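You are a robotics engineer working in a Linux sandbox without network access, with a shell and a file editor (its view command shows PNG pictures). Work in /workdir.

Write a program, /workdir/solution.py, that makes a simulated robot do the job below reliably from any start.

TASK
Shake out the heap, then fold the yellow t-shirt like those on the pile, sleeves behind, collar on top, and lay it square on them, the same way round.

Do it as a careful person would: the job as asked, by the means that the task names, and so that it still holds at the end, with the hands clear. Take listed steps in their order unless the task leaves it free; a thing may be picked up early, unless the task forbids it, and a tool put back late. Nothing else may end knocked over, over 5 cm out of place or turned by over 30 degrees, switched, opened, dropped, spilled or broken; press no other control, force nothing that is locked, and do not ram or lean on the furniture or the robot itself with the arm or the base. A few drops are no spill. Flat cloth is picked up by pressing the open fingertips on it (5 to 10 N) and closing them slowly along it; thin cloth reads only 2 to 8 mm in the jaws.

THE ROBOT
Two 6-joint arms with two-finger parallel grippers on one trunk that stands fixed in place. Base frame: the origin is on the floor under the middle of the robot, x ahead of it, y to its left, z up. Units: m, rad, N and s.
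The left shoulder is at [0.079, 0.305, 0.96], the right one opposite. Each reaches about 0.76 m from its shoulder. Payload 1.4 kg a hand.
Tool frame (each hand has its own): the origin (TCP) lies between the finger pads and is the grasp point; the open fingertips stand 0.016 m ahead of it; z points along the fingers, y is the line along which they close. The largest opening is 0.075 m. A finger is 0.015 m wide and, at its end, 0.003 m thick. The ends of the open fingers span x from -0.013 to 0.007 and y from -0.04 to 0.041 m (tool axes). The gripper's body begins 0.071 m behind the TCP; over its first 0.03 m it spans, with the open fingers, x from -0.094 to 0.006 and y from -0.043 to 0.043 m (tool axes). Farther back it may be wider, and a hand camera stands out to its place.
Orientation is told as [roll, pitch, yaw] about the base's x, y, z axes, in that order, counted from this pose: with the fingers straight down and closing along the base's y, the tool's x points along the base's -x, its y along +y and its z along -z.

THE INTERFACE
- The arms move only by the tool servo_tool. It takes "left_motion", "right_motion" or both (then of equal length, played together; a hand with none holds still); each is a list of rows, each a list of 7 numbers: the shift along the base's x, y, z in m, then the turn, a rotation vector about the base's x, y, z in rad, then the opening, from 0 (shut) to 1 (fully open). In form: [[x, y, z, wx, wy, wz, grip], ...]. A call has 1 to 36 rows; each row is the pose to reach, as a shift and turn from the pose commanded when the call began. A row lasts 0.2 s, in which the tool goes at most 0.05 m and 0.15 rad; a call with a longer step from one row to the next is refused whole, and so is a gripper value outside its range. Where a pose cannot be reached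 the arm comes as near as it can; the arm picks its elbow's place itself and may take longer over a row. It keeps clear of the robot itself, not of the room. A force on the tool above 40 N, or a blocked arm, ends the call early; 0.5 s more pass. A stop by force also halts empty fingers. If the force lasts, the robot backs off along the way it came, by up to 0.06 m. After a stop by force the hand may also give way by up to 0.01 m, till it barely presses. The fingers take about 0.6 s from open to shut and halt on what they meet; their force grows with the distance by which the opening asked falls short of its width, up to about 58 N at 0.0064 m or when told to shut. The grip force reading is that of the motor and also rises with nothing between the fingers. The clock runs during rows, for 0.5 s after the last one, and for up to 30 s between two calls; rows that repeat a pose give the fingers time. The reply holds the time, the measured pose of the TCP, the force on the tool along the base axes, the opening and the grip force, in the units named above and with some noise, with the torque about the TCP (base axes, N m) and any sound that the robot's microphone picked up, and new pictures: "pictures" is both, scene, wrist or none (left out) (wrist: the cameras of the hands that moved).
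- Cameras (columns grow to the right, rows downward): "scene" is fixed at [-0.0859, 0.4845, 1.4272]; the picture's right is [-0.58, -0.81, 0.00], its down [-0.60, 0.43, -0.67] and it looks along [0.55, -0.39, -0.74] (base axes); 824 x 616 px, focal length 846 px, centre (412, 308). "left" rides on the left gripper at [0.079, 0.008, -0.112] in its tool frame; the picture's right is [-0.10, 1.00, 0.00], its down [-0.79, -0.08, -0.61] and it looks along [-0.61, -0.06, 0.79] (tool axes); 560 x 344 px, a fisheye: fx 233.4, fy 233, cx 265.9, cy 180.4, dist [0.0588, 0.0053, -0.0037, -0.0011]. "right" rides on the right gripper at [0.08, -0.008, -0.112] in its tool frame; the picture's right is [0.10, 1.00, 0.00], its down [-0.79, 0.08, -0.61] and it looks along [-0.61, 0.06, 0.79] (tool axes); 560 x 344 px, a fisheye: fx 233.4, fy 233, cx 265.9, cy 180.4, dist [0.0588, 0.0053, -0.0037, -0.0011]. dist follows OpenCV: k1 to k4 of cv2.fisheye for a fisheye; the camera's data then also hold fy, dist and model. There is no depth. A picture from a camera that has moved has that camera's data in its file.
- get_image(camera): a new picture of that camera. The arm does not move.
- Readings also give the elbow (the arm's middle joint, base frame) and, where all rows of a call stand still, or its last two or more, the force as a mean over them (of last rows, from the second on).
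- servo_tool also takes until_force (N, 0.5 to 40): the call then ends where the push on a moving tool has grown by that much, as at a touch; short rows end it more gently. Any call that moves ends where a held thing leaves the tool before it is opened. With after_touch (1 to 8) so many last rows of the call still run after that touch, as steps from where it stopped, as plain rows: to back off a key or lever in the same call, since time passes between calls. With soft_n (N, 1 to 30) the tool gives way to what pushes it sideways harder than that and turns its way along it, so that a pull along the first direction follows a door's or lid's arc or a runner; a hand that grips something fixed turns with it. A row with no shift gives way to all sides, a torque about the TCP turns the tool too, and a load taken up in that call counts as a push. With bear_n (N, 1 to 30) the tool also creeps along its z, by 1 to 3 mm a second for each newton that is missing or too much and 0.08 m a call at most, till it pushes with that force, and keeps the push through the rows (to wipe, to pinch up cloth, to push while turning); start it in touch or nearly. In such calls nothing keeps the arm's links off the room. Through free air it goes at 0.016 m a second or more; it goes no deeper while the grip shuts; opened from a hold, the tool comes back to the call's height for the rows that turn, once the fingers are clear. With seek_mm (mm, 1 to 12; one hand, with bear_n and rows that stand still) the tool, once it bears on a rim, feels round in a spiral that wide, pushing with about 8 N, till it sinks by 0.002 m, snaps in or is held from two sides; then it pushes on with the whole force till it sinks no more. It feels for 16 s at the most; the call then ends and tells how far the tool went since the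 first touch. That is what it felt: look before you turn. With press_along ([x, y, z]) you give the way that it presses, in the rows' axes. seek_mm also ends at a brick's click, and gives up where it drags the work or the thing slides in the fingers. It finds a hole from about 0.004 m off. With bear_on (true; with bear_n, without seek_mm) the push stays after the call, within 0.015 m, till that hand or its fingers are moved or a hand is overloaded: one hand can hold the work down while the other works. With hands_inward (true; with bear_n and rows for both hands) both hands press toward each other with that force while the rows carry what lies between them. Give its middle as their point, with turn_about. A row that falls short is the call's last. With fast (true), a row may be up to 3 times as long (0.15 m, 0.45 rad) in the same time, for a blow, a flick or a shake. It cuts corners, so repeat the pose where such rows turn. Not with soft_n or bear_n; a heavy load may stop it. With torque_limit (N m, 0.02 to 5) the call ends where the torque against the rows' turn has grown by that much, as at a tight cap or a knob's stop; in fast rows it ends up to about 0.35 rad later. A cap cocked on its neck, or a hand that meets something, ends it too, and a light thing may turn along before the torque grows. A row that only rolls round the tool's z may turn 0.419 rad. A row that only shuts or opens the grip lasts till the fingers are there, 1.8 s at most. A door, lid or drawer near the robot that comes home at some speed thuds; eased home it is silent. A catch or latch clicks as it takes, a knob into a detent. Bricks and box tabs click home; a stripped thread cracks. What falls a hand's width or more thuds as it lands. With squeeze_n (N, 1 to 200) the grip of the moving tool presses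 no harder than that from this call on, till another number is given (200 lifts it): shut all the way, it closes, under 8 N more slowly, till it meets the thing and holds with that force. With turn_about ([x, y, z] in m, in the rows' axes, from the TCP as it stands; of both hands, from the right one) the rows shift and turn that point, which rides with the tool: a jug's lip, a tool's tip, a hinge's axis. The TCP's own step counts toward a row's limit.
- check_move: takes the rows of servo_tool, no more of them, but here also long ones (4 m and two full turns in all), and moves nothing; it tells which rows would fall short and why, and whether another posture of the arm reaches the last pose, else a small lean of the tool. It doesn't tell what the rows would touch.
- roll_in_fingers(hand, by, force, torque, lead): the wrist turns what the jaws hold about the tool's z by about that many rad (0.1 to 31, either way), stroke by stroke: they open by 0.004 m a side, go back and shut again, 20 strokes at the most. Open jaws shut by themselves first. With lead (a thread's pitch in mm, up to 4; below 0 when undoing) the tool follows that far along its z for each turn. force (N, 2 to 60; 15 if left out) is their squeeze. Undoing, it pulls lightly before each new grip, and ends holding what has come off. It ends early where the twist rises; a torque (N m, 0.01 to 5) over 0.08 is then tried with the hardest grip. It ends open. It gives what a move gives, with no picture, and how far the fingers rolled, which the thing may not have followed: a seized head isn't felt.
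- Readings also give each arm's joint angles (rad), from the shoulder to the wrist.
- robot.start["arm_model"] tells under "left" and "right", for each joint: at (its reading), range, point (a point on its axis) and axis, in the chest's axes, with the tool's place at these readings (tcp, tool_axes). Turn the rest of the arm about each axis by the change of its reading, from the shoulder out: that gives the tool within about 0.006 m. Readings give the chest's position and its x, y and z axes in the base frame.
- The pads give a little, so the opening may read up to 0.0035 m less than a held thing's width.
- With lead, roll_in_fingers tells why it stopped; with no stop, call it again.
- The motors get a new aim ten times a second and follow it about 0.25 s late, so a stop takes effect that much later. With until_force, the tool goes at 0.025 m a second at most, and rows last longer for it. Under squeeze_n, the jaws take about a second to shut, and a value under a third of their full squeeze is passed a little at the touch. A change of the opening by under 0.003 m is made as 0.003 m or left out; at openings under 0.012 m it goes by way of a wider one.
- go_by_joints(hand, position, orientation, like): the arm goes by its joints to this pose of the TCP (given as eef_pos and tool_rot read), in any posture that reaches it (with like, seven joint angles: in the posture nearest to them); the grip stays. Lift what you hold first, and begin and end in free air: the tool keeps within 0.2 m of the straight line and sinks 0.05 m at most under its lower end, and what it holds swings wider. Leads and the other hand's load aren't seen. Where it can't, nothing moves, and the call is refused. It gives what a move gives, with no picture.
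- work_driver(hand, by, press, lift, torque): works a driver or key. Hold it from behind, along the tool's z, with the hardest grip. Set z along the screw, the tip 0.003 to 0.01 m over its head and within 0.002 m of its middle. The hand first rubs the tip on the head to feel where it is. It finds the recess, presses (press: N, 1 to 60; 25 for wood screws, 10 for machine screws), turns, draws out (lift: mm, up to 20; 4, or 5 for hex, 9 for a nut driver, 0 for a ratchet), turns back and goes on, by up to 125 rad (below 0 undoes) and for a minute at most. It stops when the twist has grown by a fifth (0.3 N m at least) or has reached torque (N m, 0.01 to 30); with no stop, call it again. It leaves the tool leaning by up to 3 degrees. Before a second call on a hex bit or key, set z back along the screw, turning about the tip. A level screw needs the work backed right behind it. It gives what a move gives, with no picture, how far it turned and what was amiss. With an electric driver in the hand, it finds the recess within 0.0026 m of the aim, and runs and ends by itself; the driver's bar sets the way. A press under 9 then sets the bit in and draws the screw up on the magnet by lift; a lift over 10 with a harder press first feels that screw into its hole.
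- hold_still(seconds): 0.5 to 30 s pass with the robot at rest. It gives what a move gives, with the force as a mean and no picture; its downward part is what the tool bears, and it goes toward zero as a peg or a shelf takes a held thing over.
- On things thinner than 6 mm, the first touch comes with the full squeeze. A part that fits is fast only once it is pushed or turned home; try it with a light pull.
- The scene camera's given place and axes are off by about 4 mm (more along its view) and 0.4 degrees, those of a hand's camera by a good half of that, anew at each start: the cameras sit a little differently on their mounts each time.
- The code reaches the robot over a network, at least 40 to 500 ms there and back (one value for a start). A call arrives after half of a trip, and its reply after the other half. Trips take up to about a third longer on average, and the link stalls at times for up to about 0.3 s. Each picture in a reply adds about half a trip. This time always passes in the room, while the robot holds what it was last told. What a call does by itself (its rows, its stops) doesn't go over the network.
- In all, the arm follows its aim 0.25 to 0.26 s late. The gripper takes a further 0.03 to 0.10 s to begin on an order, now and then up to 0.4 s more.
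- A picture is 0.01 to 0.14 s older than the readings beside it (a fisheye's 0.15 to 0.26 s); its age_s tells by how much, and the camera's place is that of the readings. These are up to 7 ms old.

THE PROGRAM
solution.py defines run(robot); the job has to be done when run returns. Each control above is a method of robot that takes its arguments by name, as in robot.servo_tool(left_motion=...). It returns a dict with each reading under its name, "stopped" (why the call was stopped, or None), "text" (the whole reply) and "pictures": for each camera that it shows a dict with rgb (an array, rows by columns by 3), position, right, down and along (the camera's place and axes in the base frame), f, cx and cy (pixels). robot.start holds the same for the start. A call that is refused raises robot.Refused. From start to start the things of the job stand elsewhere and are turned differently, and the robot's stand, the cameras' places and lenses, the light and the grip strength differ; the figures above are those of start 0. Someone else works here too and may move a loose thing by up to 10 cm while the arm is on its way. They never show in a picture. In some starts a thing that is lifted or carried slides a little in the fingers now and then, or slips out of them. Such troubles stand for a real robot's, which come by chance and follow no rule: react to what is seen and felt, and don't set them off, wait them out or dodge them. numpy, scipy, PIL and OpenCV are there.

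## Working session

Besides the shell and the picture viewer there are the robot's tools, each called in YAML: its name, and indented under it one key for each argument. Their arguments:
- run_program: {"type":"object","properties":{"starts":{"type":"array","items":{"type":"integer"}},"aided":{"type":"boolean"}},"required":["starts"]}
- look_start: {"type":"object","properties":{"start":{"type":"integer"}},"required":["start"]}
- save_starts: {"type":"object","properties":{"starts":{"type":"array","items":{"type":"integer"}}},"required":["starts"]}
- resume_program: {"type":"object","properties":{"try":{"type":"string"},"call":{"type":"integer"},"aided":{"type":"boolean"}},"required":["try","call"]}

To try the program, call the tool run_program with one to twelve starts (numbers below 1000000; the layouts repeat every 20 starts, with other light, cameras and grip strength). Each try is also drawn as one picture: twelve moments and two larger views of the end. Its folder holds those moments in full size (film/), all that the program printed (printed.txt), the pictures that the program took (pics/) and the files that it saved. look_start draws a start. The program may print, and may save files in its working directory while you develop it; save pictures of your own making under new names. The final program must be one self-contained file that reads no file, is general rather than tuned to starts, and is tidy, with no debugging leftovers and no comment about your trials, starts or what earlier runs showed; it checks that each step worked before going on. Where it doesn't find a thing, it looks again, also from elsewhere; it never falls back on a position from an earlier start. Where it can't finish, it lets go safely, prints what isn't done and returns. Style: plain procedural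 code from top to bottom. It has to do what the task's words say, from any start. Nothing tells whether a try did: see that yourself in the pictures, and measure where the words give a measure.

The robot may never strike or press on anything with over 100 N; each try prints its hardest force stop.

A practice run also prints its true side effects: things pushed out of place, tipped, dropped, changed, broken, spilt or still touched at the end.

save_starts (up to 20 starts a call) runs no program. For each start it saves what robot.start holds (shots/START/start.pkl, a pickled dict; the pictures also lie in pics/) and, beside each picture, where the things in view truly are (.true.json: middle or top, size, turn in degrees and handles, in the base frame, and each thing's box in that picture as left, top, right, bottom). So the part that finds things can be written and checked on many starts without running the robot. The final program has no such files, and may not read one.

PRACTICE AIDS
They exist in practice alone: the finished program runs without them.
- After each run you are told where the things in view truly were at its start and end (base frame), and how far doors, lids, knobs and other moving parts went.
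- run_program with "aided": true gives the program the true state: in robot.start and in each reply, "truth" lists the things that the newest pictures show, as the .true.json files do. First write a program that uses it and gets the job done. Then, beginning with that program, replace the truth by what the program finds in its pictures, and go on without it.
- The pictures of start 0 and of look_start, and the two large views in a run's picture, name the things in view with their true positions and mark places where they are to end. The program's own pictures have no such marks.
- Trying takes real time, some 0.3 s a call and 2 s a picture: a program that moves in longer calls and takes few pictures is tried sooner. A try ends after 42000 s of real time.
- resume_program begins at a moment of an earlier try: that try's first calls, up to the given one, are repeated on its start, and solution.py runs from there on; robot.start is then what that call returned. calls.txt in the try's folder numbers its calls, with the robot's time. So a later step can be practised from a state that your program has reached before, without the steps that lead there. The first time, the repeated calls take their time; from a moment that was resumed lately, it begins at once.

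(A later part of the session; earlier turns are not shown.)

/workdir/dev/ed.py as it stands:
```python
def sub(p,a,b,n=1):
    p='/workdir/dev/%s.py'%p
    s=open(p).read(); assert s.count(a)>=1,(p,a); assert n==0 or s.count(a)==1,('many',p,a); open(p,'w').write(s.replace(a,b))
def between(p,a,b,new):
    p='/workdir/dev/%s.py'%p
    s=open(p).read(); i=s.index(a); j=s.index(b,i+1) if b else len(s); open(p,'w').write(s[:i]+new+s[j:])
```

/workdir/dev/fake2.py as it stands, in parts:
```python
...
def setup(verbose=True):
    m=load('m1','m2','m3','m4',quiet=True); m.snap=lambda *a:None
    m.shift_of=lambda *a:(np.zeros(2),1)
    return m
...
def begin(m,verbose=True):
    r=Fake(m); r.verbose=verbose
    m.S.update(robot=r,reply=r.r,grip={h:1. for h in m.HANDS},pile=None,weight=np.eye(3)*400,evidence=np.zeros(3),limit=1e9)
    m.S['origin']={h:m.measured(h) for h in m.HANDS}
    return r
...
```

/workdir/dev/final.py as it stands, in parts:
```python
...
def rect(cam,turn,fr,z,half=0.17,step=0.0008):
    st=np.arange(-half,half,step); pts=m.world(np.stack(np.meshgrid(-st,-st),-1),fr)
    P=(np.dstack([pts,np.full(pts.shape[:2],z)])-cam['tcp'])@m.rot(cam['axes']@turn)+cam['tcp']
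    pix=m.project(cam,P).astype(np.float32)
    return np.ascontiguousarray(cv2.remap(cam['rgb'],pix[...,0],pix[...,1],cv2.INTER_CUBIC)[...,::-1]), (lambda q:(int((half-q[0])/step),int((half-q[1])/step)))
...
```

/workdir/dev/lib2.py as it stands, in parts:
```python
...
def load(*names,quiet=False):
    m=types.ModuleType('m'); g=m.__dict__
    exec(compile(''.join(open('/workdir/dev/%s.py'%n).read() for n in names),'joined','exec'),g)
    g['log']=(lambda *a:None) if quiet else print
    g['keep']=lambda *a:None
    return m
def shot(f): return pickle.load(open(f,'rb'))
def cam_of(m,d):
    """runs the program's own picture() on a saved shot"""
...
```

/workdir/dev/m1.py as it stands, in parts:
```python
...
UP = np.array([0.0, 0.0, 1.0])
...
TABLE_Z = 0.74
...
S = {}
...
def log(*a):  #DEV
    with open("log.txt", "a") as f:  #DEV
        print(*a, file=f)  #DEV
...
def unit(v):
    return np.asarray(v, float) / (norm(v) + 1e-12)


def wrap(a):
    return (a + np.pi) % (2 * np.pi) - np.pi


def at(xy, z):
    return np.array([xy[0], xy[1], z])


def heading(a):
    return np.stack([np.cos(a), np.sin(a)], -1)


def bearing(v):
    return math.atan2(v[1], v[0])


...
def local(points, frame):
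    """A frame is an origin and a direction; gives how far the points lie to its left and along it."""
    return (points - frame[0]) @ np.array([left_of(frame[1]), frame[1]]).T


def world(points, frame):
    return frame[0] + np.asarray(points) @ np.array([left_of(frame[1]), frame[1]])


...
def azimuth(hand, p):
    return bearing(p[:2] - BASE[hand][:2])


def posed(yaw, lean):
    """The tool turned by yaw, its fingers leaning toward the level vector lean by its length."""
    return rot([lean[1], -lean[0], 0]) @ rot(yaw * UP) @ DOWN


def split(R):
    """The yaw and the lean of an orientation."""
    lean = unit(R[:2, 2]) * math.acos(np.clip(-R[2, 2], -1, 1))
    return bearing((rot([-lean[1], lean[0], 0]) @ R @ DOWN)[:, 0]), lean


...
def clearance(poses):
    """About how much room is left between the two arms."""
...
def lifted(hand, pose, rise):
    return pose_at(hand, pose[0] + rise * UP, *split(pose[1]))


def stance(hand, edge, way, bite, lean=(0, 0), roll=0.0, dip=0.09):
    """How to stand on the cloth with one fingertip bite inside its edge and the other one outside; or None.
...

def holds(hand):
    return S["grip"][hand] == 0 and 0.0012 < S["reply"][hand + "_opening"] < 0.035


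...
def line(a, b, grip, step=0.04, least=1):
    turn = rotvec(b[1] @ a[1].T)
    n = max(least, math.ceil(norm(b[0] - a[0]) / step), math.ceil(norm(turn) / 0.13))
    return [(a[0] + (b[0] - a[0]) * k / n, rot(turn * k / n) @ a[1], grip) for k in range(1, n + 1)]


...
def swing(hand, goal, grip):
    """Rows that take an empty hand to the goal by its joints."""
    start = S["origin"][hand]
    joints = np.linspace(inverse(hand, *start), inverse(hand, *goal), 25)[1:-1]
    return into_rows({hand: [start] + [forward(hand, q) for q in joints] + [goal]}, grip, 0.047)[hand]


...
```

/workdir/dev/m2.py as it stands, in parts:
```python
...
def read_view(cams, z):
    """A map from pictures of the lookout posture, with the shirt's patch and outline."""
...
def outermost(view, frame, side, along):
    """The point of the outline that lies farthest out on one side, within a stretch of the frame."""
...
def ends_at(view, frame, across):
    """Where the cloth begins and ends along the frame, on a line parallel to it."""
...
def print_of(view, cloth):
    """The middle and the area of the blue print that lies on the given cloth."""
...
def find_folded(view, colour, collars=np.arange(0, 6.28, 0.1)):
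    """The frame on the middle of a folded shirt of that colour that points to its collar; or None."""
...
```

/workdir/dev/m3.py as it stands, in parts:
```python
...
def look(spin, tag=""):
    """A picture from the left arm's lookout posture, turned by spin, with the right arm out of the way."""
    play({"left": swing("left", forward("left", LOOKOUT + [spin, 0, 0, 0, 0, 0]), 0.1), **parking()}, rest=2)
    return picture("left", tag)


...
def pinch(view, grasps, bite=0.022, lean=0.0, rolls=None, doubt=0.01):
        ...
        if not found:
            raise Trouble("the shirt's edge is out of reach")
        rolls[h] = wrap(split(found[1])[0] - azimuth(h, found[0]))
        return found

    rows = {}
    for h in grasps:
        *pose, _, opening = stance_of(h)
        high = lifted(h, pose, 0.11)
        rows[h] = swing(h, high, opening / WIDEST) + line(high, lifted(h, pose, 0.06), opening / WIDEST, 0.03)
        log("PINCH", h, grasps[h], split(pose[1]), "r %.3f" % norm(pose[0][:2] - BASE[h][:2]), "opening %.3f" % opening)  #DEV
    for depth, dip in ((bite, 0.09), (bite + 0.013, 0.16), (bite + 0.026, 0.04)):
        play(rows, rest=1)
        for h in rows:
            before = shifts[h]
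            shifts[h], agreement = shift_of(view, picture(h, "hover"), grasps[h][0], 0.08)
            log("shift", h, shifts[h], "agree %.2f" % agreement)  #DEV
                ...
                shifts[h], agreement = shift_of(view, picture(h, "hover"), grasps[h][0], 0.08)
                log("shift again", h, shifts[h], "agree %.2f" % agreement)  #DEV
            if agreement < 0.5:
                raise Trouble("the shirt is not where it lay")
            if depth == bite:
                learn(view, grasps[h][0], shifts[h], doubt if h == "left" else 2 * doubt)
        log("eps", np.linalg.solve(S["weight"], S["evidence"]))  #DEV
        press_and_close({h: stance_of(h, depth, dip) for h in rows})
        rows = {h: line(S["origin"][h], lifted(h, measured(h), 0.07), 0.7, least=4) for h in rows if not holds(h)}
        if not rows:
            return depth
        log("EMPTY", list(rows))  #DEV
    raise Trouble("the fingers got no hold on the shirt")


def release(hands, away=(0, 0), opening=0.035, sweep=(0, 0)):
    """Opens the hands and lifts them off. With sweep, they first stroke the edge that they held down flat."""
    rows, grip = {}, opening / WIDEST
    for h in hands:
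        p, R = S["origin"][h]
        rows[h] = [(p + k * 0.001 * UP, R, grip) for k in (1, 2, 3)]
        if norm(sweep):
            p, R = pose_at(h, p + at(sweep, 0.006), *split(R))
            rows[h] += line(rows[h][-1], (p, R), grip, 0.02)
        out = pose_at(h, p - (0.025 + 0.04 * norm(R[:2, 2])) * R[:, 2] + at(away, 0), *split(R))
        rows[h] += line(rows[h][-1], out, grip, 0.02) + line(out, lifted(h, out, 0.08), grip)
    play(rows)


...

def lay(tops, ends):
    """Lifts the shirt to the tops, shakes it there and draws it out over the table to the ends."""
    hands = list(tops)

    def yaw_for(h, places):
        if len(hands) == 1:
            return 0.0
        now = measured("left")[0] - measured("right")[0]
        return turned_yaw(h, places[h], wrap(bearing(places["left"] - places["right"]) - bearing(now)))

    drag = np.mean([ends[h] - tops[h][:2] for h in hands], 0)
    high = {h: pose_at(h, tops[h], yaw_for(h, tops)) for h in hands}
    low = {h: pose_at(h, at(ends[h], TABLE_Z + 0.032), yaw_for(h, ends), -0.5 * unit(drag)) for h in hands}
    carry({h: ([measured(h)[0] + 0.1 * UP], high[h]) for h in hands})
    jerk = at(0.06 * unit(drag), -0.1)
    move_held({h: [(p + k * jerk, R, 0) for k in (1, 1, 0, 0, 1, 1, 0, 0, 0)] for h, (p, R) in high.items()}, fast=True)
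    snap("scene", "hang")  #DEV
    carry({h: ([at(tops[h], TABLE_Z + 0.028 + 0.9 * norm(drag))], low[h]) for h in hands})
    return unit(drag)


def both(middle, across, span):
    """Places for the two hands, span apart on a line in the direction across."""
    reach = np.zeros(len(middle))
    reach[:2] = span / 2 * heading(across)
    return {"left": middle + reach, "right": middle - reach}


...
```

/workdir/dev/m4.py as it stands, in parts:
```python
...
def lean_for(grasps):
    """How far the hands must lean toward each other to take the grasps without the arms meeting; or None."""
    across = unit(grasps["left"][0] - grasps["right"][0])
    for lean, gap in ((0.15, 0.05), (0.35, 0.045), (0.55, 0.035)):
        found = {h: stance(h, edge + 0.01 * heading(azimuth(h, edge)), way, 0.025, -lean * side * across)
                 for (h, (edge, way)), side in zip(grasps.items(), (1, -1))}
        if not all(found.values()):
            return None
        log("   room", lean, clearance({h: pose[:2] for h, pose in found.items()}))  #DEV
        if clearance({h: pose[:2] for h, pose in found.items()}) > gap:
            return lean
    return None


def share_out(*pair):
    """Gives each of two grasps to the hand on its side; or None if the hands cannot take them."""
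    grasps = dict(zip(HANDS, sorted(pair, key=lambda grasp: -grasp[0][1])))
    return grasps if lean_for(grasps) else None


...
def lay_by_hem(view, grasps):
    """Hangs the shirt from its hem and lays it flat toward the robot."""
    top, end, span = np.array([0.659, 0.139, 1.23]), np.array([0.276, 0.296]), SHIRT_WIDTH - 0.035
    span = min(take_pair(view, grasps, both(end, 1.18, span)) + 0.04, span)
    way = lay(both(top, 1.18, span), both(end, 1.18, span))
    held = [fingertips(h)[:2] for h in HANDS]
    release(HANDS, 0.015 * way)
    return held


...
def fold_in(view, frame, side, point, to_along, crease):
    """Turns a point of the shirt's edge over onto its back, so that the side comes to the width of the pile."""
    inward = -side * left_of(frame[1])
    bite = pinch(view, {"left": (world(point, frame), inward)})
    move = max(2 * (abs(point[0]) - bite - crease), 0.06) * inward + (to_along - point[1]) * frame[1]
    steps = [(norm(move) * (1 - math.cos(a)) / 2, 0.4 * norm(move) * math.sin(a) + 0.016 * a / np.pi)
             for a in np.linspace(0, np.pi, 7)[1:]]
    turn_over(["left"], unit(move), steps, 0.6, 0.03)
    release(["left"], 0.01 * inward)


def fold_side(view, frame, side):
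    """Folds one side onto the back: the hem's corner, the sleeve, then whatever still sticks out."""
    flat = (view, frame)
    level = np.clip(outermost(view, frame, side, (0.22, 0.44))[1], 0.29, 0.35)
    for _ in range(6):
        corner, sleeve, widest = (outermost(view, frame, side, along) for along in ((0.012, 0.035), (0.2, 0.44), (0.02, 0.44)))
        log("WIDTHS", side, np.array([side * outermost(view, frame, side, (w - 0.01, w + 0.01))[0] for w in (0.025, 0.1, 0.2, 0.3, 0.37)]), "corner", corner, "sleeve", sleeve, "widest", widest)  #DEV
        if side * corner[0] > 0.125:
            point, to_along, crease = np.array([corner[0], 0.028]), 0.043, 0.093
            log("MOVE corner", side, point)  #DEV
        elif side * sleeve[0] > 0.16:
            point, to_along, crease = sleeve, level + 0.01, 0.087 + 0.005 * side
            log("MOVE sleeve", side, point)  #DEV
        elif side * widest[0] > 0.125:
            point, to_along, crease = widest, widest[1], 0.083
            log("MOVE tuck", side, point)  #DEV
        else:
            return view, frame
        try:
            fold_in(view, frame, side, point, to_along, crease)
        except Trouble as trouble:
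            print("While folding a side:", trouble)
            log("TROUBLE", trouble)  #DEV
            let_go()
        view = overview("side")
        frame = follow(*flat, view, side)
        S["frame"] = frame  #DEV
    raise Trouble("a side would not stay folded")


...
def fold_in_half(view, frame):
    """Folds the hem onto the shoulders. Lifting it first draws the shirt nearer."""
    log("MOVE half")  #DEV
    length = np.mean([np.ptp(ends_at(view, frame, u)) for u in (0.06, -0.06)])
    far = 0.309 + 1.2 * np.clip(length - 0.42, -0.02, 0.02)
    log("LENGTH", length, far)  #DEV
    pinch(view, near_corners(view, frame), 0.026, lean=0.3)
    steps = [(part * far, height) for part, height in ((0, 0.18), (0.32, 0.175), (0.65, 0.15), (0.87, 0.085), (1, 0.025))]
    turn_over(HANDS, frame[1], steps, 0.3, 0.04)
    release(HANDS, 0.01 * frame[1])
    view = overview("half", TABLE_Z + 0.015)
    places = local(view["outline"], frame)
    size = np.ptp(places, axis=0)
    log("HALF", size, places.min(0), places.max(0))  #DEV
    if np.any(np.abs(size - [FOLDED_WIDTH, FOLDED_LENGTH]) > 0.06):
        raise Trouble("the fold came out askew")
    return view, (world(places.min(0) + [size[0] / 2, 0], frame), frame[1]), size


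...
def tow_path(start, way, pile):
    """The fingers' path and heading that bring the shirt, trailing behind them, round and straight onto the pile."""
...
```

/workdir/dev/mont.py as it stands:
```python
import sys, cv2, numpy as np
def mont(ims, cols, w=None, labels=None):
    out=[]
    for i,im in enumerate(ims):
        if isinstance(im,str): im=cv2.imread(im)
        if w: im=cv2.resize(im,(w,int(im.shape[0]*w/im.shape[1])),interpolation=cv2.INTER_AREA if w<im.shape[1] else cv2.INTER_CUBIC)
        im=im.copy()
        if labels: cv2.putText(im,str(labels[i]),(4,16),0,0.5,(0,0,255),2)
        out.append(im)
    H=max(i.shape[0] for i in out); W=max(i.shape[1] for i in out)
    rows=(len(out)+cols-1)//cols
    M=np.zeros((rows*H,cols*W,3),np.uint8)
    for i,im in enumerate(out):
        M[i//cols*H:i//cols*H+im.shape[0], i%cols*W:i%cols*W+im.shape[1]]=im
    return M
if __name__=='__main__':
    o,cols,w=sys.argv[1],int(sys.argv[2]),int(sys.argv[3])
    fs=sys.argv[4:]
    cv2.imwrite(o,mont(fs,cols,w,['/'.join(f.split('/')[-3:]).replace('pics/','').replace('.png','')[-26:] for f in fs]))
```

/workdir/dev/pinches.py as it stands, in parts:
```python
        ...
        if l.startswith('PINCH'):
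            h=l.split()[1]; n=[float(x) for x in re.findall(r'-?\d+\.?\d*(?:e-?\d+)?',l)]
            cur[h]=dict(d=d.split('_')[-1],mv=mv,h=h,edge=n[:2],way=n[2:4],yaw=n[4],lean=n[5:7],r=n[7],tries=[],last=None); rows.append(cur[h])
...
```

```bash
cd /workdir; cat dev/fake2.py | head -80; cat > /tmp/t8.py <<'E'
import sys; sys.path.insert(0,'/workdir/dev')
from fake2 import *
m=setup(); r=begin(m)
A=np.array
cases=[{'left':(A([0.63,0.382]),A([-0.982,0.191])),'right':(A([0.3,0.178]),A([0.994,-0.106]))},
{'left':(A([0.664,0.366]),A([-0.879,-0.477])),'right':(A([0.24,0.296]),A([0.907,-0.422]))},
{'left':(A([0.301,0.085]),A([0.126,0.992])),'right':(A([0.546,0.053]),A([0.126,0.992]))},
{'left':(A([0.32,0.42]),m.heading(-0.39)),'right':(A([0.22,0.18]),m.heading(-0.39))},
{'left':(A([0.3,0.375]),m.heading(-0.39)),'right':(A([0.245,0.235]),m.heading(-0.39))},
{'left':(A([0.45,0.315]),m.heading(-0.39)),'right':(A([0.395,0.175]),m.heading(-0.39))},
]
for g,lean in zip(cases,(0.15,0.15,0.35,0.15,0.3,0.3)):
    m.look(0); mid=np.mean([e for e,_ in g.values()],0); rows={}; st={}
    for h in g:
        *pose,_,op=m.stance(h,*g[h],0.028,lean*m.unit(mid-g[h][0]),0); st[h]=pose
        high=m.lifted(h,pose,0.11); rows[h]=m.swing(h,high,1)+m.line(high,m.lifted(h,pose,0.06),1,0.03)
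    print('end %.3f'%m.clearance(st),len(rows['left']),len(rows['right']))
    for d in (0,3,6,9,12):
        R=[(*m.S['origin']['right'],1)]*d+rows['right']; L=rows['left']; n=max(len(R),len(L))
        c=[m.clearance({'left':L[min(i,len(L)-1)][:2],'right':R[min(i,len(R)-1)][:2]}) for i in range(n)]
        print('  ',d,n,'min %.3f at %d'%(min(c),np.argmin(c)))
E
python3 /tmp/t8.py
```

```text
"""A robot that only checks row limits, reach and how near the arms come."""
import sys; sys.path.insert(0,'/workdir/dev')
from lib2 import *
from scipy.spatial.transform import Rotation as Rt
def skeleton(m,h,p,R):
    q=m.inverse(h,p,R); out=m.at(m.heading(q[0]),0); w=lambda a:np.sin(a)*out+np.cos(a)*m.UP
    a=m.BASE[h]+0.02*out; b=a+0.264*w(q[1]); c=b+0.2522*w(q[1]+q[2]-0.24); d=p-R@m.TOOL; e=p+R@[-0.044,0,-0.08]
    return np.vstack([np.linspace(u,v,8) for u,v in ((a,b),(b,c),(c,d),(d,e),(e,p))]+[p+m.HULL@R.T])
class Fake:
    class Refused(Exception): pass
    def __init__(s,m,sid=10):
        s.m=m; s.start=pickle.load(open(f'/workdir/shots/{sid}/start.pkl','rb')); s.r=dict(s.start); s.r['stopped']=None; s.r['text']=''; s.cam=None; s.verbose=True
        s.pose={h:(np.array(s.r[h+'_eef_pos']),Rt.from_euler('xyz',s.r[h+'_tool_rot']).as_matrix()@m.DOWN) for h in m.HANDS}
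    def servo_tool(s,fast=False,**k):
        m=s.m; hs=[h for h in m.HANDS if h+'_motion' in k]; n=len(k[hs[0]+'_motion']); assert n<=36
        p0=dict(s.pose); near=1; notes=set()
        for i in range(n):
            for h in hs:
                r=k[h+'_motion'][i]; p=p0[h][0]+r[:3]; R=m.rot(r[3:6])@p0[h][1]; f=3 if fast else 1
                assert 0<=r[6]<=1
                assert np.linalg.norm(p-s.pose[h][0])<=0.05*f,('step',p,s.pose[h][0]); assert np.linalg.norm(m.rotvec(R@s.pose[h][1].T))<=0.15*f,'turn'
                q=m.inverse(h,p,R)
                if np.any(q<m.LOW-0.025) or np.any(q>m.HIGH+0.025) or q[2]<0.25: notes.add('OUT %s %s %s'%(h,p.round(2),q.round(2)))
                if m.room(p,R)<0.004: notes.add('ROOM %s %.3f'%(h,m.room(p,R)))
                if p[2]<0.74: notes.add('LOW '+h)
                s.pose[h]=(p,R); s.r[h+'_opening']=max(0.004,r[6]*0.075)
            near=min(near,m.clearance(s.pose))
        for h in hs:
            p,R=s.pose[h]; s.r[h+'_force']=[0,0,8.]; s.r[h+'_eef_pos']=list(p); s.r[h+'_tool_rot']=list(Rt.from_matrix(R@m.DOWN).as_euler('xyz'))
        s.r['t']+=0.2*n+0.7
        if s.verbose or notes or near<0.02: print('  t=%.1f n=%d'%(s.r['t'],n),*['%s %s y%.1f l%s'%(h[0],s.pose[h][0].round(3),m.split(s.pose[h][1])[0],m.split(s.pose[h][1])[1].round(1)) for h in hs],'near %.3f'%near,list(notes)[:2] or '')
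        return dict(s.r)
    def get_image(s,camera): return dict(pictures={camera:s.start['pictures'][camera]})
def setup(verbose=True):
    m=load('m1','m2','m3','m4',quiet=True); m.snap=lambda *a:None
    m.shift_of=lambda *a:(np.zeros(2),1)
    return m
def view_of(m,f,z=0.744,eps=None):
    old=dict(m.S); cam=cam_of(m,shot(glob.glob('/workdir/runs/'+f)[0])); v=m.read_view([cam],z); m.S.update(old); return v
def begin(m,verbose=True):
    r=Fake(m); r.verbose=verbose
    m.S.update(robot=r,reply=r.r,grip={h:1. for h in m.HANDS},pile=None,weight=np.eye(3)*400,evidence=np.zeros(3),limit=1e9)
    m.S['origin']={h:m.measured(h) for h in m.HANDS}
    return r
Fake.hold_still=lambda s,seconds:dict(s.r)
  t=3.9 n=16 l [0.407 0.204 1.251] y1.7 l[ 0.8 -0.2] r [ 0.38 -0.23  0.98] y0.3 l[0. 0.] near 0.219 
end 0.105 13 12
   0 13 min 0.077 at 10
   3 15 min 0.066 at 12
   6 18 min 0.066 at 15
   9 21 min 0.066 at 18
   12 24 min 0.066 at 21
  t=5.2 n=3 l [0.407 0.204 1.251] y1.7 l[ 0.8 -0.2] r [ 0.38 -0.23  0.98] y0.3 l[0. 0.] near 0.354 
end 0.063 16 15
   0 16 min 0.018 at 12
   3 18 min 0.008 at 15
   6 21 min 0.008 at 18
   9 24 min 0.008 at 21
   12 27 min 0.008 at 24
  t=6.5 n=3 l [0.407 0.204 1.251] y1.7 l[ 0.8 -0.2] r [ 0.38 -0.23  0.98] y0.3 l[0. 0.] near 0.354 
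end 0.036 17 10
   0 17 min 0.005 at 12
   3 17 min 0.005 at 12
   6 17 min 0.018 at 12
   9 19 min 0.014 at 17
   12 22 min 0.014 at 20
  t=7.8 n=3 l [0.407 0.204 1.251] y1.7 l[ 0.8 -0.2] r [ 0.38 -0.23  0.98] y0.3 l[0. 0.] near 0.354 
end 0.099 13 12
   0 13 min 0.099 at 12
   3 15 min 0.098 at 13
   6 18 min 0.098 at 16
   9 21 min 0.098 at 19
   12 24 min 0.098 at 22
  t=9.1 n=3 l [0.407 0.204 1.251] y1.7 l[ 0.8 -0.2] r [ 0.38 -0.23  0.98] y0.3 l[0. 0.] near 0.354 
end 0.036 12 14
   0 14 min 0.036 at 13
   3 17 min 0.036 at 16
   6 20 min 0.036 at 19
   9 23 min 0.036 at 22
   12 26 min 0.036 at 25
  t=10.4 n=3 l [0.407 0.204 1.251] y1.7 l[ 0.8 -0.2] r [ 0.38 -0.23  0.98] y0.3 l[0. 0.] near 0.354 
end 0.038 11 12
   0 12 min 0.036 at 10
   3 15 min 0.036 at 13
   6 18 min 0.036 at 16
   9 21 min 0.036 at 19
   12 24 min 0.036 at 22
```

```bash
cd /workdir; cat > /tmp/t9.py <<'E'
import sys,re; sys.path.insert(0,'/workdir/dev')
from fake2 import *
m=setup(); r=begin(m,False)
num=lambda s:[float(x) for x in re.findall(r'-?\d+\.?\d*(?:e-?\d+)?',s.replace('float64',''))]
out=[]
for f in sorted(glob.glob('runs/02[1-8]*/log.txt')):
    L=open(f).read().split('\n'); move=''
    for i,l in enumerate(L):
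        if l.startswith('MOVE'): move=l.split()[1]
        if l.startswith('PINCH left') and L[i+1].startswith('PINCH right') and ' to ' in L[i+2] and ' to ' in L[i+3]:
            ps={}
            for h,a,b in (('left',l,L[i+2]),('right',L[i+1],L[i+3])):
                v=num(a); p=np.array(num(b.split(' to ')[1].split(']')[0])); ps[h]=(p-0.06*m.UP,m.posed(v[4],v[5:7]))
            c=[m.clearance({h:m.lifted(h,p,z) if z else p for h,p in ps.items()}) for z in (0,0.06,0.11)]
            bad='other arm' in L[i+2]+L[i+3]
            out.append((min(c),c,bad,move,f))
for mn,c,bad,move,f in sorted(out):
    if mn<0.11 and (move in('pair','hem','change') or bad): print(np.round(c,3),'BAD' if bad else '',move,f[5:16])
print(len(out))
E
python3 /tmp/t9.py
```

```text
[0.065 0.039 0.012] BAD pair 028_start42
[0.041 0.041 0.036] BAD hem 028_start35
[0.041 0.041 0.037] BAD hem 028_start35
[0.041 0.041 0.037] BAD hem 028_start35
[0.048 0.048 0.056]  hem 028_start25
[0.108 0.07  0.048]  pair 027_start24
[0.049 0.049 0.048]  hem 028_start36
[0.081 0.058 0.05 ]  pair 027_start26
[0.115 0.082 0.054]  pair 027_start27
[0.101 0.086 0.057]  pair 027_start32
[0.108 0.087 0.058]  pair 028_start29
[0.123 0.093 0.058]  pair 028_start35
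[0.121 0.08  0.061]  pair 021_start14
[0.07  0.066 0.066]  hem 028_start25
[0.105 0.083 0.066] BAD pair 028_start29
[0.079 0.069 0.073]  hem 028_start28
[0.129 0.091 0.07 ]  pair 021_start18
[0.075 0.07  0.072]  hem 028_start42
[0.095 0.081 0.071]  pair 021_start16
[0.077 0.077 0.08 ]  hem 028_start33
[0.105 0.085 0.077]  pair 028_start36
[0.078 0.078 0.084]  change 028_start25
[0.122 0.103 0.08 ]  pair 021_start17
[0.081 0.083 0.083]  hem 021_start16
[0.105 0.091 0.085]  change 021_start22
[0.108 0.095 0.087]  pair 021_start22
[0.088 0.088 0.088]  hem 027_start25
[0.123 0.107 0.088]  pair 028_start41
[0.089 0.092 0.092]  hem 028_start42
[0.115 0.098 0.09 ]  pair 028_start40
[0.113 0.093 0.09 ]  change 028_start38
[0.091 0.091 0.096]  change 028_start42
[0.093 0.098 0.098]  hem 028_start43
[0.094 0.094 0.099]  hem 027_start27
[0.119 0.1   0.097]  hem 028_start43
[0.107 0.107 0.098]  change 027_start30
[0.124 0.106 0.098]  pair 027_start31
[0.131 0.118 0.098]  pair 021_start19
[0.098 0.102 0.102]  hem 021_start22
[0.119 0.101 0.099]  change 021_start16
[0.14  0.125 0.1  ]  pair 027_start28
[0.127 0.109 0.1  ]  pair 028_start32
[0.131 0.117 0.102]  pair 021_start23
[0.14  0.125 0.102]  pair 021_start19
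[0.122 0.118 0.102]  change 027_start25
[0.103 0.103 0.108]  change 021_start15
[0.103 0.103 0.109]  hem 021_start15
[0.103 0.103 0.109]  hem 027_start24
[0.104 0.107 0.107]  hem 027_start29
[0.11  0.11  0.104]  hem 027_start27
[0.106 0.106 0.112]  hem 021_start22
[0.116 0.116 0.107]  change 027_start29
[0.107 0.107 0.107]  hem 027_start30
[0.108 0.108 0.108]  hem 027_start26
[0.109 0.109 0.109]  hem 028_start38
[0.142 0.126 0.11 ]  pair 027_start37
[0.11 0.11 0.11]  hem 021_start16
192
```

```bash
cd /workdir; ls runs/028_start28 | grep -v shot_ | head; grep -h "^FINAL\|^CHECK\|^GAPS\|^HALF" runs/028_start28/log.txt | cut -c1-1200; for r in runs/028*; do echo $r; grep -h "^CHECK\|^GAPS\|^HALF" $r/log.txt | cut -c1-200; done; cat dev/truthpile.py
```

```text
calls.txt
film
film.png
log.txt
pics
printed.txt
solution.py
HALF [0.216 0.229] [-0.104  0.156] [0.112 0.385]
CHECK [-0.109 -0.117] [0.125 0.124]
FINAL [-0.515  0.227] 2.82413936106985 {'name': 'yellow t-shirt', 'centre': [0.434, 0.223, 0.753], 'corners': [[0.32, 0.137, 0.756], [0.533, 0.14, 0.757], [0.533, 0.321, 0.754], [0.342, 0.336, 0.741]], 'top_z': 0.776, 'own_corners': [[0.366, 0.125, 0.756], [0.346, 0.295, 0.749], [0.387, 0.209, 0.752], [0.382, 0.148, 0.754]], 'lies_open': 0.32, 'neck': [0.316, 0.233, 0.742]} {'name': 'folded white t-shirt', 'centre': [0.069, 0.629, 0.771], 'size': [0.189, 0.229, 0.021], 'yaw': -72.0, 'tilt': 0, 'foot_top_z': [0.761, 0.782]}
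CHECK [-0.107 -0.117] [0.105 0.122]
FINAL [0.014 0.007] 0.10338361198501822 {'name': 'yellow t-shirt', 'centre': [0.055, 0.644, 0.793], 'corners': [[0.004, 0.515, 0.791], [0.193, 0.586, 0.796], [0.119, 0.768, 0.791], [-0.069, 0.67, 0.798]], 'top_z': 0.827, 'own_corners': [[0.075, 0.757, 0.758], [0.174, 0.626, 0.788], [0.088, 0.679, 0.794], [0.068, 0.739, 0.782]], 'lies_open': 0.3, 'neck': [0.165, 0.688, 0.783]} {'name': 'folded white t-shirt', 'centre': [0.069, 0.629, 0.771], 'size': [0.189, 0.229, 0.021], 'yaw': -72.0, 'tilt': 0, 'foot_top_z': [0.761, 0.782]}
GAPS [[-0.002  0.002]
runs/028_start25
HALF [0.21  0.224] [-0.1    0.178] [0.11  0.402]
CHECK [-0.115 -0.112] [0.111 0.115]
CHECK [-0.12  -0.114] [0.114 0.116]
GAPS [[0.011 0.001]
runs/028_start28
HALF [0.216 0.229] [-0.104  0.156] [0.112 0.385]
CHECK [-0.109 -0.117] [0.125 0.124]
CHECK [-0.107 -0.117] [0.105 0.122]
GAPS [[-0.002  0.002]
runs/028_start29
runs/028_start32
HALF [0.225 0.229] [-0.095  0.149] [0.13  0.378]
CHECK [-0.101 -0.119] [0.098 0.122]
CHECK [-0.104 -0.134] [0.097 0.13 ]
GAPS [[ 0.03   0.024]
runs/028_start33
HALF [0.215 0.23 ] [-0.097  0.175] [0.118 0.405]
CHECK [-0.12 -0.11] [0.125 0.115]
CHECK [-0.115 -0.111] [0.129 0.118]
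GAPS [[ 0.013 -0.001]
runs/028_start35
runs/028_start36
HALF [0.232 0.223] [-0.095  0.149] [0.136 0.373]
CHECK [-0.142 -0.13 ] [0.105 0.12 ]
CHECK [-0.101 -0.135] [0.093 0.125]
GAPS [[ 0.025  0.035]
runs/028_start38
runs/028_start40
HALF [0.224 0.226] [-0.11  0.14] [0.114 0.367]
CHECK [-0.12  -0.113] [0.107 0.114]
CHECK [-0.101 -0.119] [0.108 0.116]
GAPS [[0.017 0.013]
runs/028_start41
HALF [0.206 0.226] [-0.1    0.159] [0.106 0.385]
CHECK [-0.105 -0.119] [0.116 0.113]
CHECK [-0.101 -0.118] [0.101 0.121]
GAPS [[ 0.008  0.022]
runs/028_start42
HALF [0.202 0.213] [-0.095  0.148] [0.106 0.361]
CHECK [-0.104 -0.114] [0.101 0.116]
CHECK [-0.105 -0.114] [0.102 0.118]
GAPS [[-0.002 -0.006]
runs/028_start43
HALF [0.213 0.23 ] [-0.103  0.148] [0.111 0.378]
CHECK [-0.107 -0.125] [0.109 0.127]
CHECK [-0.106 -0.124] [0.122 0.128]
GAPS [[0.021 0.021]
import sys,pickle,glob,numpy as np
np.set_printoptions(precision=3,suppress=True,linewidth=200)
for d in sys.argv[1:]:
    fs=sorted(glob.glob(d+'/shot_*.pkl')); y=w=b=None; w0=None
    for f in fs:
        for t in pickle.load(open(f,'rb'))['truth'] or []:
            if t['name'].startswith('yellow'): y=t
            if 'white' in t['name']: w=t; w0=w0 or t
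            if 'blue' in t['name']: b=t
    if not (y and w): continue
    a=np.radians(w['yaw']+90); A=np.array([[-np.sin(a),np.cos(a)],[np.cos(a),np.sin(a)]])
    L=lambda p:(np.array(p)[...,:2]-w['centre'][:2])@A.T
    print(d,'white moved',np.subtract(w['centre'],w0['centre'])[:2],w['yaw']-w0['yaw'],'| centre',L(y['centre']),'neck',L(y['neck']),'top',y['top_z'],'corners',L(y['corners']).round(3).tolist())
    if '-v' in sys.argv: print(y)
```

```bash
cd /workdir/dev; cat > /tmp/e1.py <<'E'
import sys; sys.path.insert(0,'/workdir/dev')
from ed import *
# holds
sub('m1','''def holds(hand):
    return S["grip"][hand] == 0 and 0.0012 < S["reply"][hand + "_opening"] < 0.035''','''def holds(hand, least=0.0005):
    return S["grip"][hand] == 0 and least < S["reply"][hand + "_opening"] < 0.035''')
sub('m3','for h in rows if not holds(h)}','for h in rows if not holds(h, 0.0012)}')
sub('m3','high = lifted(h, pose, 0.11)','high = lifted(h, pose, 0.09)')
sub('m3','rows[h] = [(p + k * 0.001 * UP, R, grip) for k in (1, 2, 3)]','rows[h] = line((p, R), (p + (0.003 + opening / 2 * abs(R[2, 1])) * UP, R), grip, least=3)')
sub('m3','at(ends[h], TABLE_Z + 0.032)','at(ends[h], TABLE_Z + height)')
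sub('m3','def lay(tops, ends):','def lay(tops, ends, height=0.042):')
sub('m4','''    way = lay(both(top, 1.18, span), both(end, 1.18, span))''','''    way = lay(both(top, 1.18, span), both(end, 1.18, span), 0.032)''')
between('m4','    for lean, gap in ((0.15, 0.05)','def share_out','''    for lean in (0.15, 0.35, 0.55):
        found = {h: stance(h, edge + 0.01 * heading(azimuth(h, edge)), way, 0.025, -lean * side * across)
                 for (h, (edge, way)), side in zip(grasps.items(), (1, -1))}
        if not all(found.values()):
            return None
        log("   room", lean, [clearance({h: lifted(h, pose[:2], rise) for h, pose in found.items()}) for rise in (0, 0.09)])  #DEV
        if all(clearance({h: lifted(h, pose[:2], rise) for h, pose in found.items()}) > 0.047 for rise in (0, 0.09)):
            return lean
    return None


''')
# side folds
sub('m4','move = max(2 * (abs(point[0]) - bite - crease), 0.06)','move = max(2 * (abs(point[0]) - bite - crease), 0.04)')
between('m4','    for _ in range(6):\n        corner, sleeve','        try:\n            fold_in','''    tucks = 0
    for _ in range(7):
        corner, sleeve, widest = (outermost(view, frame, side, along) for along in ((0.012, 0.035), (0.2, 0.44), (0.02, 0.44)))
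        log("WIDTHS", side, np.array([side * outermost(view, frame, side, (w - 0.01, w + 0.01))[0] for w in (0.025, 0.1, 0.2, 0.3, 0.37)]), "corner", corner, "sleeve", sleeve, "widest", widest)  #DEV
        if side * corner[0] > 0.125:
            point, to_along, crease = np.array([corner[0], 0.028]), 0.043, 0.0945 - 0.0025 * side
            log("MOVE corner", side, point)  #DEV
        elif side * sleeve[0] > 0.15:
            point, to_along, crease = sleeve, level + 0.01, 0.0785
            log("MOVE sleeve", side, point)  #DEV
        elif side * widest[0] > (0.107 if tucks < 2 else 0.12):
            to_along, crease, tucks = np.clip(widest[1], 0.03, 0.37), 0.076, tucks + 1
            point = outermost(view, frame, side, (to_along - 0.005, to_along + 0.005))
            log("MOVE tuck", side, point)  #DEV
        else:
            return view, frame
''')
# half fold
sub('m4','''    length = np.mean([np.ptp(ends_at(view, frame, u)) for u in (0.06, -0.06)])
    far = 0.309 + ''','''    hem, shoulders = (world([np.mean([outermost(view, frame, s, (w - 0.03, w + 0.03))[0] for s in (1, -1)]), w], frame)
                      for w in (0.03, 0.35))
    log("AXIS", local(hem, frame), local(shoulders, frame))  #DEV
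    frame = (hem - 0.03 * frame[1], unit(shoulders - hem))
    length = np.mean([np.ptp(ends_at(view, frame, u)) for u in (0.06, -0.06)])
    far = 0.304 + ''')
E
python3 /tmp/e1.py; cat > /tmp/t10.py <<'E'
import sys; sys.path.insert(0,'/workdir/dev')
from lib2 import *
m=load('m1','m2',quiet=True)
def prof(view,frame):
    P=m.local(view['outline'],frame); out=[]
    for ax,reach in ((0,0.09),(1,0.07)):
        for s in (1,-1):
            e=[(s*P[np.abs(P[:,1-ax]-t)<0.005,ax]).max(initial=0) for t in np.linspace(-reach,reach,15)]
            out.append((np.median(e),(s*P[:,ax]).max(),np.min(e)))
    return np.array(out)
for r in sorted(glob.glob('runs/028*')):
    fs=sorted(glob.glob(r+'/shot_*_flipped.pkl')); ps=sorted(glob.glob(r+'/shot_*_left_pile.pkl'))
    if len(fs)<2: continue
    for k,f in enumerate((fs[0],fs[-1])):
        d=shot(f); cam=cam_of(m,d); v=m.read_view([cam],(0.755,0.797)[k])
        pile=m.find_folded(m.read_view([cam_of(m,shot(ps[-1]))],m.PILE_Z-0.01),'pale')
        fo=m.find_folded(v,'yellow'); p=prof(v,fo); spot,_=m.print_of(v,v['yellow'])
        fill=v['patch'].sum()*4e-6/((p[0,0]+p[1,0])*(p[2,0]+p[3,0]))
        s='%s %s size %.3f %.3f ext %.3f %.3f out %s in %s print %s'%(r[-2:],('flip ','final')[k],p[0,0]+p[1,0],p[2,0]+p[3,0],p[0,1]+p[1,1],p[2,1]+p[3,1],((p[:,1]-p[:,0])*1000).round(),((p[:,0]-p[:,2])*1000).round(),(m.local(spot,fo)*1000).round())
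        if k: q=prof(v,pile); H=np.array([.0945,.0945,.1145,.1145]); s+=' | med %s max %s ang %.2f'%(((q[:,0]-H)*1000).round(),((q[:,1]-H)*1000).round(),m.wrap(m.bearing(fo[1])-m.bearing(pile[1])))
        print(s)
    v=m.read_view([cam_of(m,shot(ps[-1]))],m.PILE_Z-0.01); print('      pile print',(m.local(m.print_of(v,v['pale'])[0],pile)*1000).round())
E
cd /workdir; python3 /tmp/t10.py; python3 dev/truthpile.py runs/028*
```

```text
25 flip  size 0.205 0.217 ext 0.226 0.227 out [ 9. 11.  9.  1.] in [19. 14.  4.  4.] print [ -4. -33.]
25 final size 0.208 0.212 ext 0.234 0.232 out [ 9. 17. 14.  6.] in [11. 22.  6.  2.] print [  4. -45.] | med [ 26.  -6. -12.  -4.] max [34. 11.  5.  2.] ang -0.02
      pile print [  1. -35.]
28 flip  size 0.207 0.231 ext 0.234 0.241 out [22.  5.  8.  2.] in [10.  7.  4.  5.] print [-12. -15.]
28 final size 0.200 0.231 ext 0.212 0.238 out [5. 7. 6. 1.] in [5. 6. 7. 1.] print [ -8. -25.] | med [21. -8.  7. -6.] max [28. -2. 19.  2.] ang 0.11
      pile print [  2. -35.]
32 flip  size 0.189 0.225 ext 0.198 0.242 out [ 5.  5. 10.  7.] in [4. 4. 3. 7.] print [  6. -25.]
32 final size 0.191 0.236 ext 0.202 0.263 out [ 2.  9.  9. 18.] in [ 7.  4. 11.  3.] print [  4. -21.] | med [ -2.   8. -11.  18.] max [ 5. 30. -2. 24.] ang 0.12
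      pile print [ -0. -35.]
33 flip  size 0.215 0.216 ext 0.245 0.225 out [16. 15.  8.  2.] in [24. 18.  7.  5.] print [  3. -35.]
33 final size 0.208 0.218 ext 0.243 0.231 out [20. 16.  6.  7.] in [24. 13.  6.  7.] print [  4. -43.] | med [ 19.  -1.  -1. -10.] max [41. 13.  8. -1.] ang 0.03
      pile print [  2. -37.]
36 flip  size 0.218 0.234 ext 0.250 0.252 out [20. 12.  4. 14.] in [42.  8.  6. 24.] print [-15. -29.]
36 final size 0.188 0.243 ext 0.194 0.259 out [3. 4. 8. 9.] in [ 9. 40. 22. 47.] print [ -1. -29.] | med [-20.  19. -10.  24.] max [-13.  25.  -5.  35.] ang -0.06
      pile print [ -1. -35.]
40 flip  size 0.210 0.217 ext 0.228 0.227 out [ 3. 15.  7.  3.] in [ 8. 14.  5.  9.] print [ -5. -25.]
40 final size 0.199 0.214 ext 0.209 0.235 out [ 8.  3. 12. 10.] in [ 9. 22.  5.  8.] print [-11. -33.] | med [  4.   9. -10.  -6.] max [11. 17.  1. 13.] ang -0.19
      pile print [  1. -35.]
41 flip  size 0.197 0.220 ext 0.221 0.232 out [16.  8. 10.  3.] in [22.  6.  5. 11.] print [ -1. -33.]
41 final size 0.185 0.218 ext 0.202 0.240 out [ 7. 10. 12. 10.] in [13. 13. 11.  8.] print [  4. -35.] | med [ -5.   1. -23.  11.] max [  5.   8. -10.  22.] ang 0.03
      pile print [  0. -31.]
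42 flip  size 0.188 0.217 ext 0.205 0.230 out [ 6. 11.  7.  6.] in [6. 8. 6. 7.] print [-12. -25.]
42 final size 0.198 0.219 ext 0.207 0.232 out [4. 5. 7. 6.] in [ 5. 10. 12.  5.] print [-10. -31.] | med [ 13.  -6.   3. -12.] max [20. -2. 10. -6.] ang 0.02
      pile print [  3. -37.]
43 flip  size 0.202 0.239 ext 0.216 0.252 out [9. 6. 8. 6.] in [7. 4. 5. 6.] print [  1. -21.]
43 final size 0.212 0.241 ext 0.228 0.252 out [13.  4.  9.  3.] in [14.  9.  7.  5.] print [ -0. -23.] | med [14.  7.  5. 16.] max [20. 22. 17. 22.] ang -0.21
      pile print [ -4. -35.]
runs/028_start25 white moved [0. 0.] 0.0 | centre [ 0.017 -0.01 ] neck [0.009 0.094] top 0.82 corners [[-0.051, -0.116], [-0.099, 0.074], [0.11, 0.108], [0.1, -0.104]]
runs/028_start28 white moved [0. 0.] 0.0 | centre [ 0.019 -0.009] neck [0.026 0.11 ] top 0.827 corners [[-0.088, -0.097], [-0.079, 0.105], [0.117, 0.091], [0.082, -0.119]]
runs/028_start29 white moved [0. 0.] 0.0 | centre [-0.369  0.071] neck [-0.358  0.029] top 1.207 corners [[-0.532, -0.092], [-0.546, -0.07], [-0.268, 0.218], [-0.231, 0.194]]
runs/028_start32 white moved [-0.001  0.   ] 1.0 | centre [-0.007 -0.029] neck [-0.006  0.091] top 0.831 corners [[0.063, -0.129], [-0.104, -0.115], [-0.084, 0.09], [0.092, 0.084]]
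runs/028_start33 white moved [ 0.    -0.001] 0.0 | centre [ 0.006 -0.   ] neck [0.024 0.092] top 0.826 corners [[0.067, -0.102], [-0.077, -0.087], [-0.099, 0.112], [0.131, 0.059]]
runs/028_start35 white moved [0. 0.] 0.0 | centre [-0.37  -0.038] neck [-0.355 -0.039] top 1.208 corners [[-0.388, -0.223], [-0.431, -0.198], [-0.355, 0.148], [-0.337, 0.141]]
runs/028_start36 white moved [0. 0.] 0.0 | centre [-0.012 -0.036] neck [-0.061  0.076] top 0.857 corners [[-0.054, -0.122], [-0.104, 0.075], [0.061, 0.091], [0.066, -0.116]]
runs/028_start38 white moved [0. 0.] 0.0 | centre [-0.349  0.004] neck [-0.335 -0.013] top 1.208 corners [[-0.32, -0.18], [-0.377, -0.186], [-0.354, 0.194], [-0.312, 0.186]]
runs/028_start40 white moved [0. 0.] 0.0 | centre [-0.002 -0.015] neck [-0.023  0.091] top 0.838 corners [[-0.057, -0.104], [-0.105, 0.075], [0.073, 0.097], [0.105, -0.088]]
runs/028_start41 white moved [0. 0.] 0.0 | centre [-0.002 -0.026] neck [-0.011  0.072] top 0.83 corners [[-0.076, -0.118], [-0.097, 0.074], [0.096, 0.07], [0.069, -0.12]]
runs/028_start42 white moved [0. 0.] 0.0 | centre [ 0.017 -0.002] neck [-0.009  0.097] top 0.824 corners [[0.092, -0.102], [-0.073, -0.099], [-0.092, 0.099], [0.117, 0.09]]
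runs/028_start43 white moved [0. 0.] 0.0 | centre [ 0.011 -0.017] neck [-0.021  0.104] top 0.828 corners [[-0.057, -0.134], [-0.114, 0.064], [0.104, 0.104], [0.113, -0.087]]
```

```bash
cd /workdir; cat > /tmp/t11.py <<'E'
import sys; sys.path.insert(0,'/workdir/dev')
from lib2 import *
import final
m=final.m; ims=[]; names=[]
for r in sorted(glob.glob('runs/028*')):
    fs=sorted(glob.glob(r+'/shot_*_left_pinched.pkl'))
    if not fs: continue
    d=shot(fs[-1]); cam=cam_of(m,d); p,R=d['pose']; tip=p+0.016*R[:,2]; way=m.heading(m.split(R)[0]-np.pi/2)
    fr=(tip[:2]+0.05*way,way)
    im,P=final.rect(cam,np.zeros(3),fr,0.755,0.17,0.001)
    cv2.line(im,P((0,-0.15)),P((0,0.17)),(0,0,255),1)
    for s in (1,-1): cv2.line(im,P((s*0.0945,-0.15)),P((s*0.0945,0.17)),(255,0,0),1)
    t=[u for u in d['truth'] if u['name'].startswith('yellow')][0]
    print(r,'centre',m.local(np.array(t['centre'][:2]),fr).round(3),'neck',m.local(np.array(t['neck'][:2]),fr).round(3),m.local(np.array(t['corners'])[:,:2],fr).round(3).tolist())
    ims.append(im); names.append(r[-2:])
cv2.imwrite('/workdir/view/a.png',mont(ims,5,None,names))
E
python3 /tmp/t11.py
```

```text
runs/028_start25 centre [-0.001  0.016] neck [0.004 0.118] [[0.103, 0.12], [0.07, -0.076], [-0.068, -0.082], [-0.088, 0.115]]
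runs/028_start28 centre [0.003 0.014] neck [-0.003  0.129] [[0.09, 0.123], [0.075, -0.081], [-0.088, -0.085], [-0.108, 0.108]]
runs/028_start32 centre [-0.012 -0.001] neck [-0.018  0.116] [[0.077, 0.116], [0.067, -0.069], [-0.08, -0.094], [-0.101, 0.108]]
runs/028_start33 centre [-0.013  0.014] neck [-0.006  0.114] [[0.102, 0.095], [0.055, -0.073], [-0.083, -0.087], [-0.12, 0.103]]
runs/028_start36 centre [-0.017 -0.007] neck [-0.025  0.117] [[0.067, 0.106], [0.081, -0.051], [-0.091, -0.117], [-0.163, 0.027]]
runs/028_start40 centre [0.005 0.   ] neck [0.    0.109] [[0.093, 0.104], [0.102, -0.084], [-0.083, -0.099], [-0.083, 0.102]]
runs/028_start41 centre [-0.018  0.005] neck [-0.015  0.112] [[0.089, 0.099], [0.056, -0.068], [-0.098, -0.076], [-0.113, 0.113]]
runs/028_start42 centre [0.009 0.008] neck [-0.004  0.121] [[0.108, 0.103], [0.088, -0.079], [-0.082, -0.077], [-0.091, 0.111]]
runs/028_start43 centre [0.009 0.007] neck [0.008 0.128] [[0.111, 0.117], [0.089, -0.078], [-0.068, -0.083], [-0.097, 0.113]]
```

View /workdir/view/a.png

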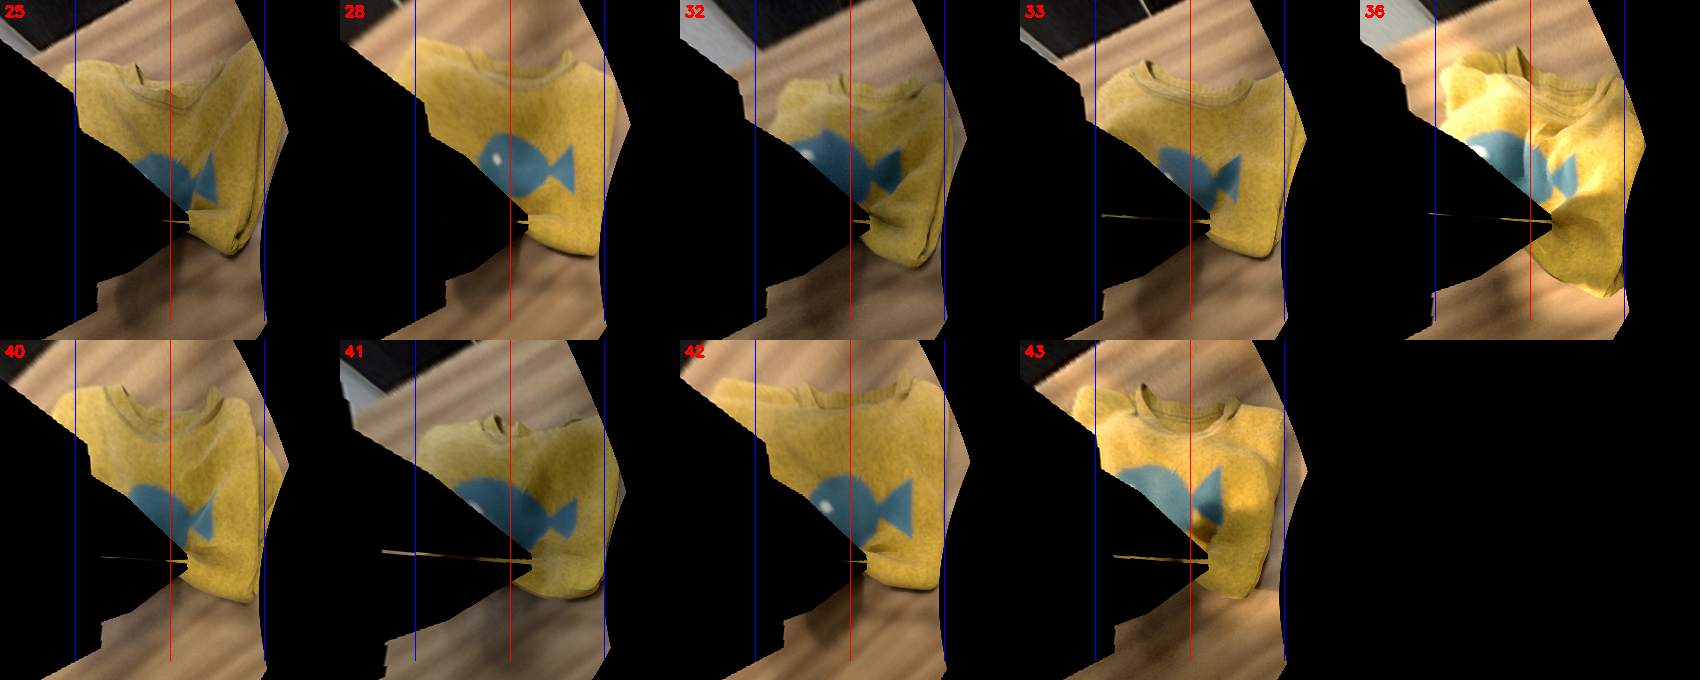

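```bash
cd /workdir; cat > /tmp/t12.py <<'E'
import sys,re; sys.path.insert(0,'/workdir/dev')
from fake2 import *
m=setup(); r=begin(m,False)
for d in sorted(glob.glob('runs/02[4-8]*')):
    L=open(d+'/log.txt').read()
    fin=re.findall(r'^FINAL \[(.*?)\] (\S+)',L,re.M)
    fs=sorted(glob.glob(d+'/shot_*_left_pinched.pkl'))
    if len(fin)<2 or not fs: continue
    s=shot(fs[-1]); p,R=s['pose']; tip=p+0.016*R[:,2]; way=-m.heading(m.split(R)[0]-np.pi/2); w=s['pile']
    t=[u for u in s['truth'] if u['name'].startswith('yellow')][0]
    pile=(np.array(w['centre'][:2]),m.heading(np.radians(w['yaw']+90)))
    path,ang,left=m.tow_path(tip[:2],way,pile)
    out=[]
    for ell in (0.08,0.12,0.16,0.2):
        tail=path[0]-ell*way
        for q,l in zip(path,left):
            tail=q-ell*m.unit(q-tail)
            if l<0.15: break
        out.append(m.wrap(m.bearing(q-tail)-m.bearing(-pile[1])))
    print(d[5:],'collar %.0f'%(w['yaw']+90),pile[0],'len %.2f'%left[0],'lag',np.round(out,2),'d %.3f'%m.local(np.array(t['centre'][:2]),(tip[:2],-way))[0],'final %.2f'%float(fin[-1][1]),fin[-1][0])
E
python3 /tmp/t12.py
```

```text
027_start24 collar 68 [0.089 0.601] len 1.18 lag [ 0.18 -0.01 -0.23 -0.46] d 0.005 final -0.15 -0.004 -0.007
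027_start31 collar 46 [0.095 0.602] len 1.08 lag [ 0.16 -0.   -0.19 -0.39] d 0.005 final 0.02 -0.001  0.008
028_start25 collar 33 [-0.007  0.622] len 1.12 lag [ 0.11 -0.   -0.14 -0.29] d -0.001 final -0.03 0.016 0.   
028_start28 collar 18 [0.069 0.629] len 1.00 lag [ 0.09 -0.01 -0.14 -0.3 ] d 0.003 final 0.10 0.014 0.007
028_start32 collar 39 [-0.026  0.585] len 1.14 lag [ 0.12 -0.01 -0.15 -0.31] d -0.012 final 0.13 -0.007 -0.015
028_start33 collar 37 [0.04  0.641] len 1.15 lag [ 0.11 -0.01 -0.15 -0.31] d -0.013 final 0.04 0.004 0.   
028_start36 collar 50 [0.066 0.591] len 1.18 lag [ 0.13 -0.01 -0.18 -0.36] d -0.017 final -0.07 -0.015 -0.015
028_start40 collar 47 [0.078 0.584] len 1.13 lag [ 0.15 -0.01 -0.18 -0.37] d 0.005 final -0.19 -0.002 -0.001
028_start41 collar 30 [0.046 0.622] len 1.11 lag [ 0.12 -0.   -0.14 -0.3 ] d -0.018 final 0.05 -0.005 -0.018
028_start42 collar 43 [0.011 0.572] len 1.14 lag [ 0.12 -0.01 -0.15 -0.32] d 0.009 final 0.01 0.011 0.006
028_start43 collar 42 [0.    0.594] len 1.16 lag [ 0.1  -0.01 -0.14 -0.29] d 0.009 final -0.21  0.003 -0.004
```

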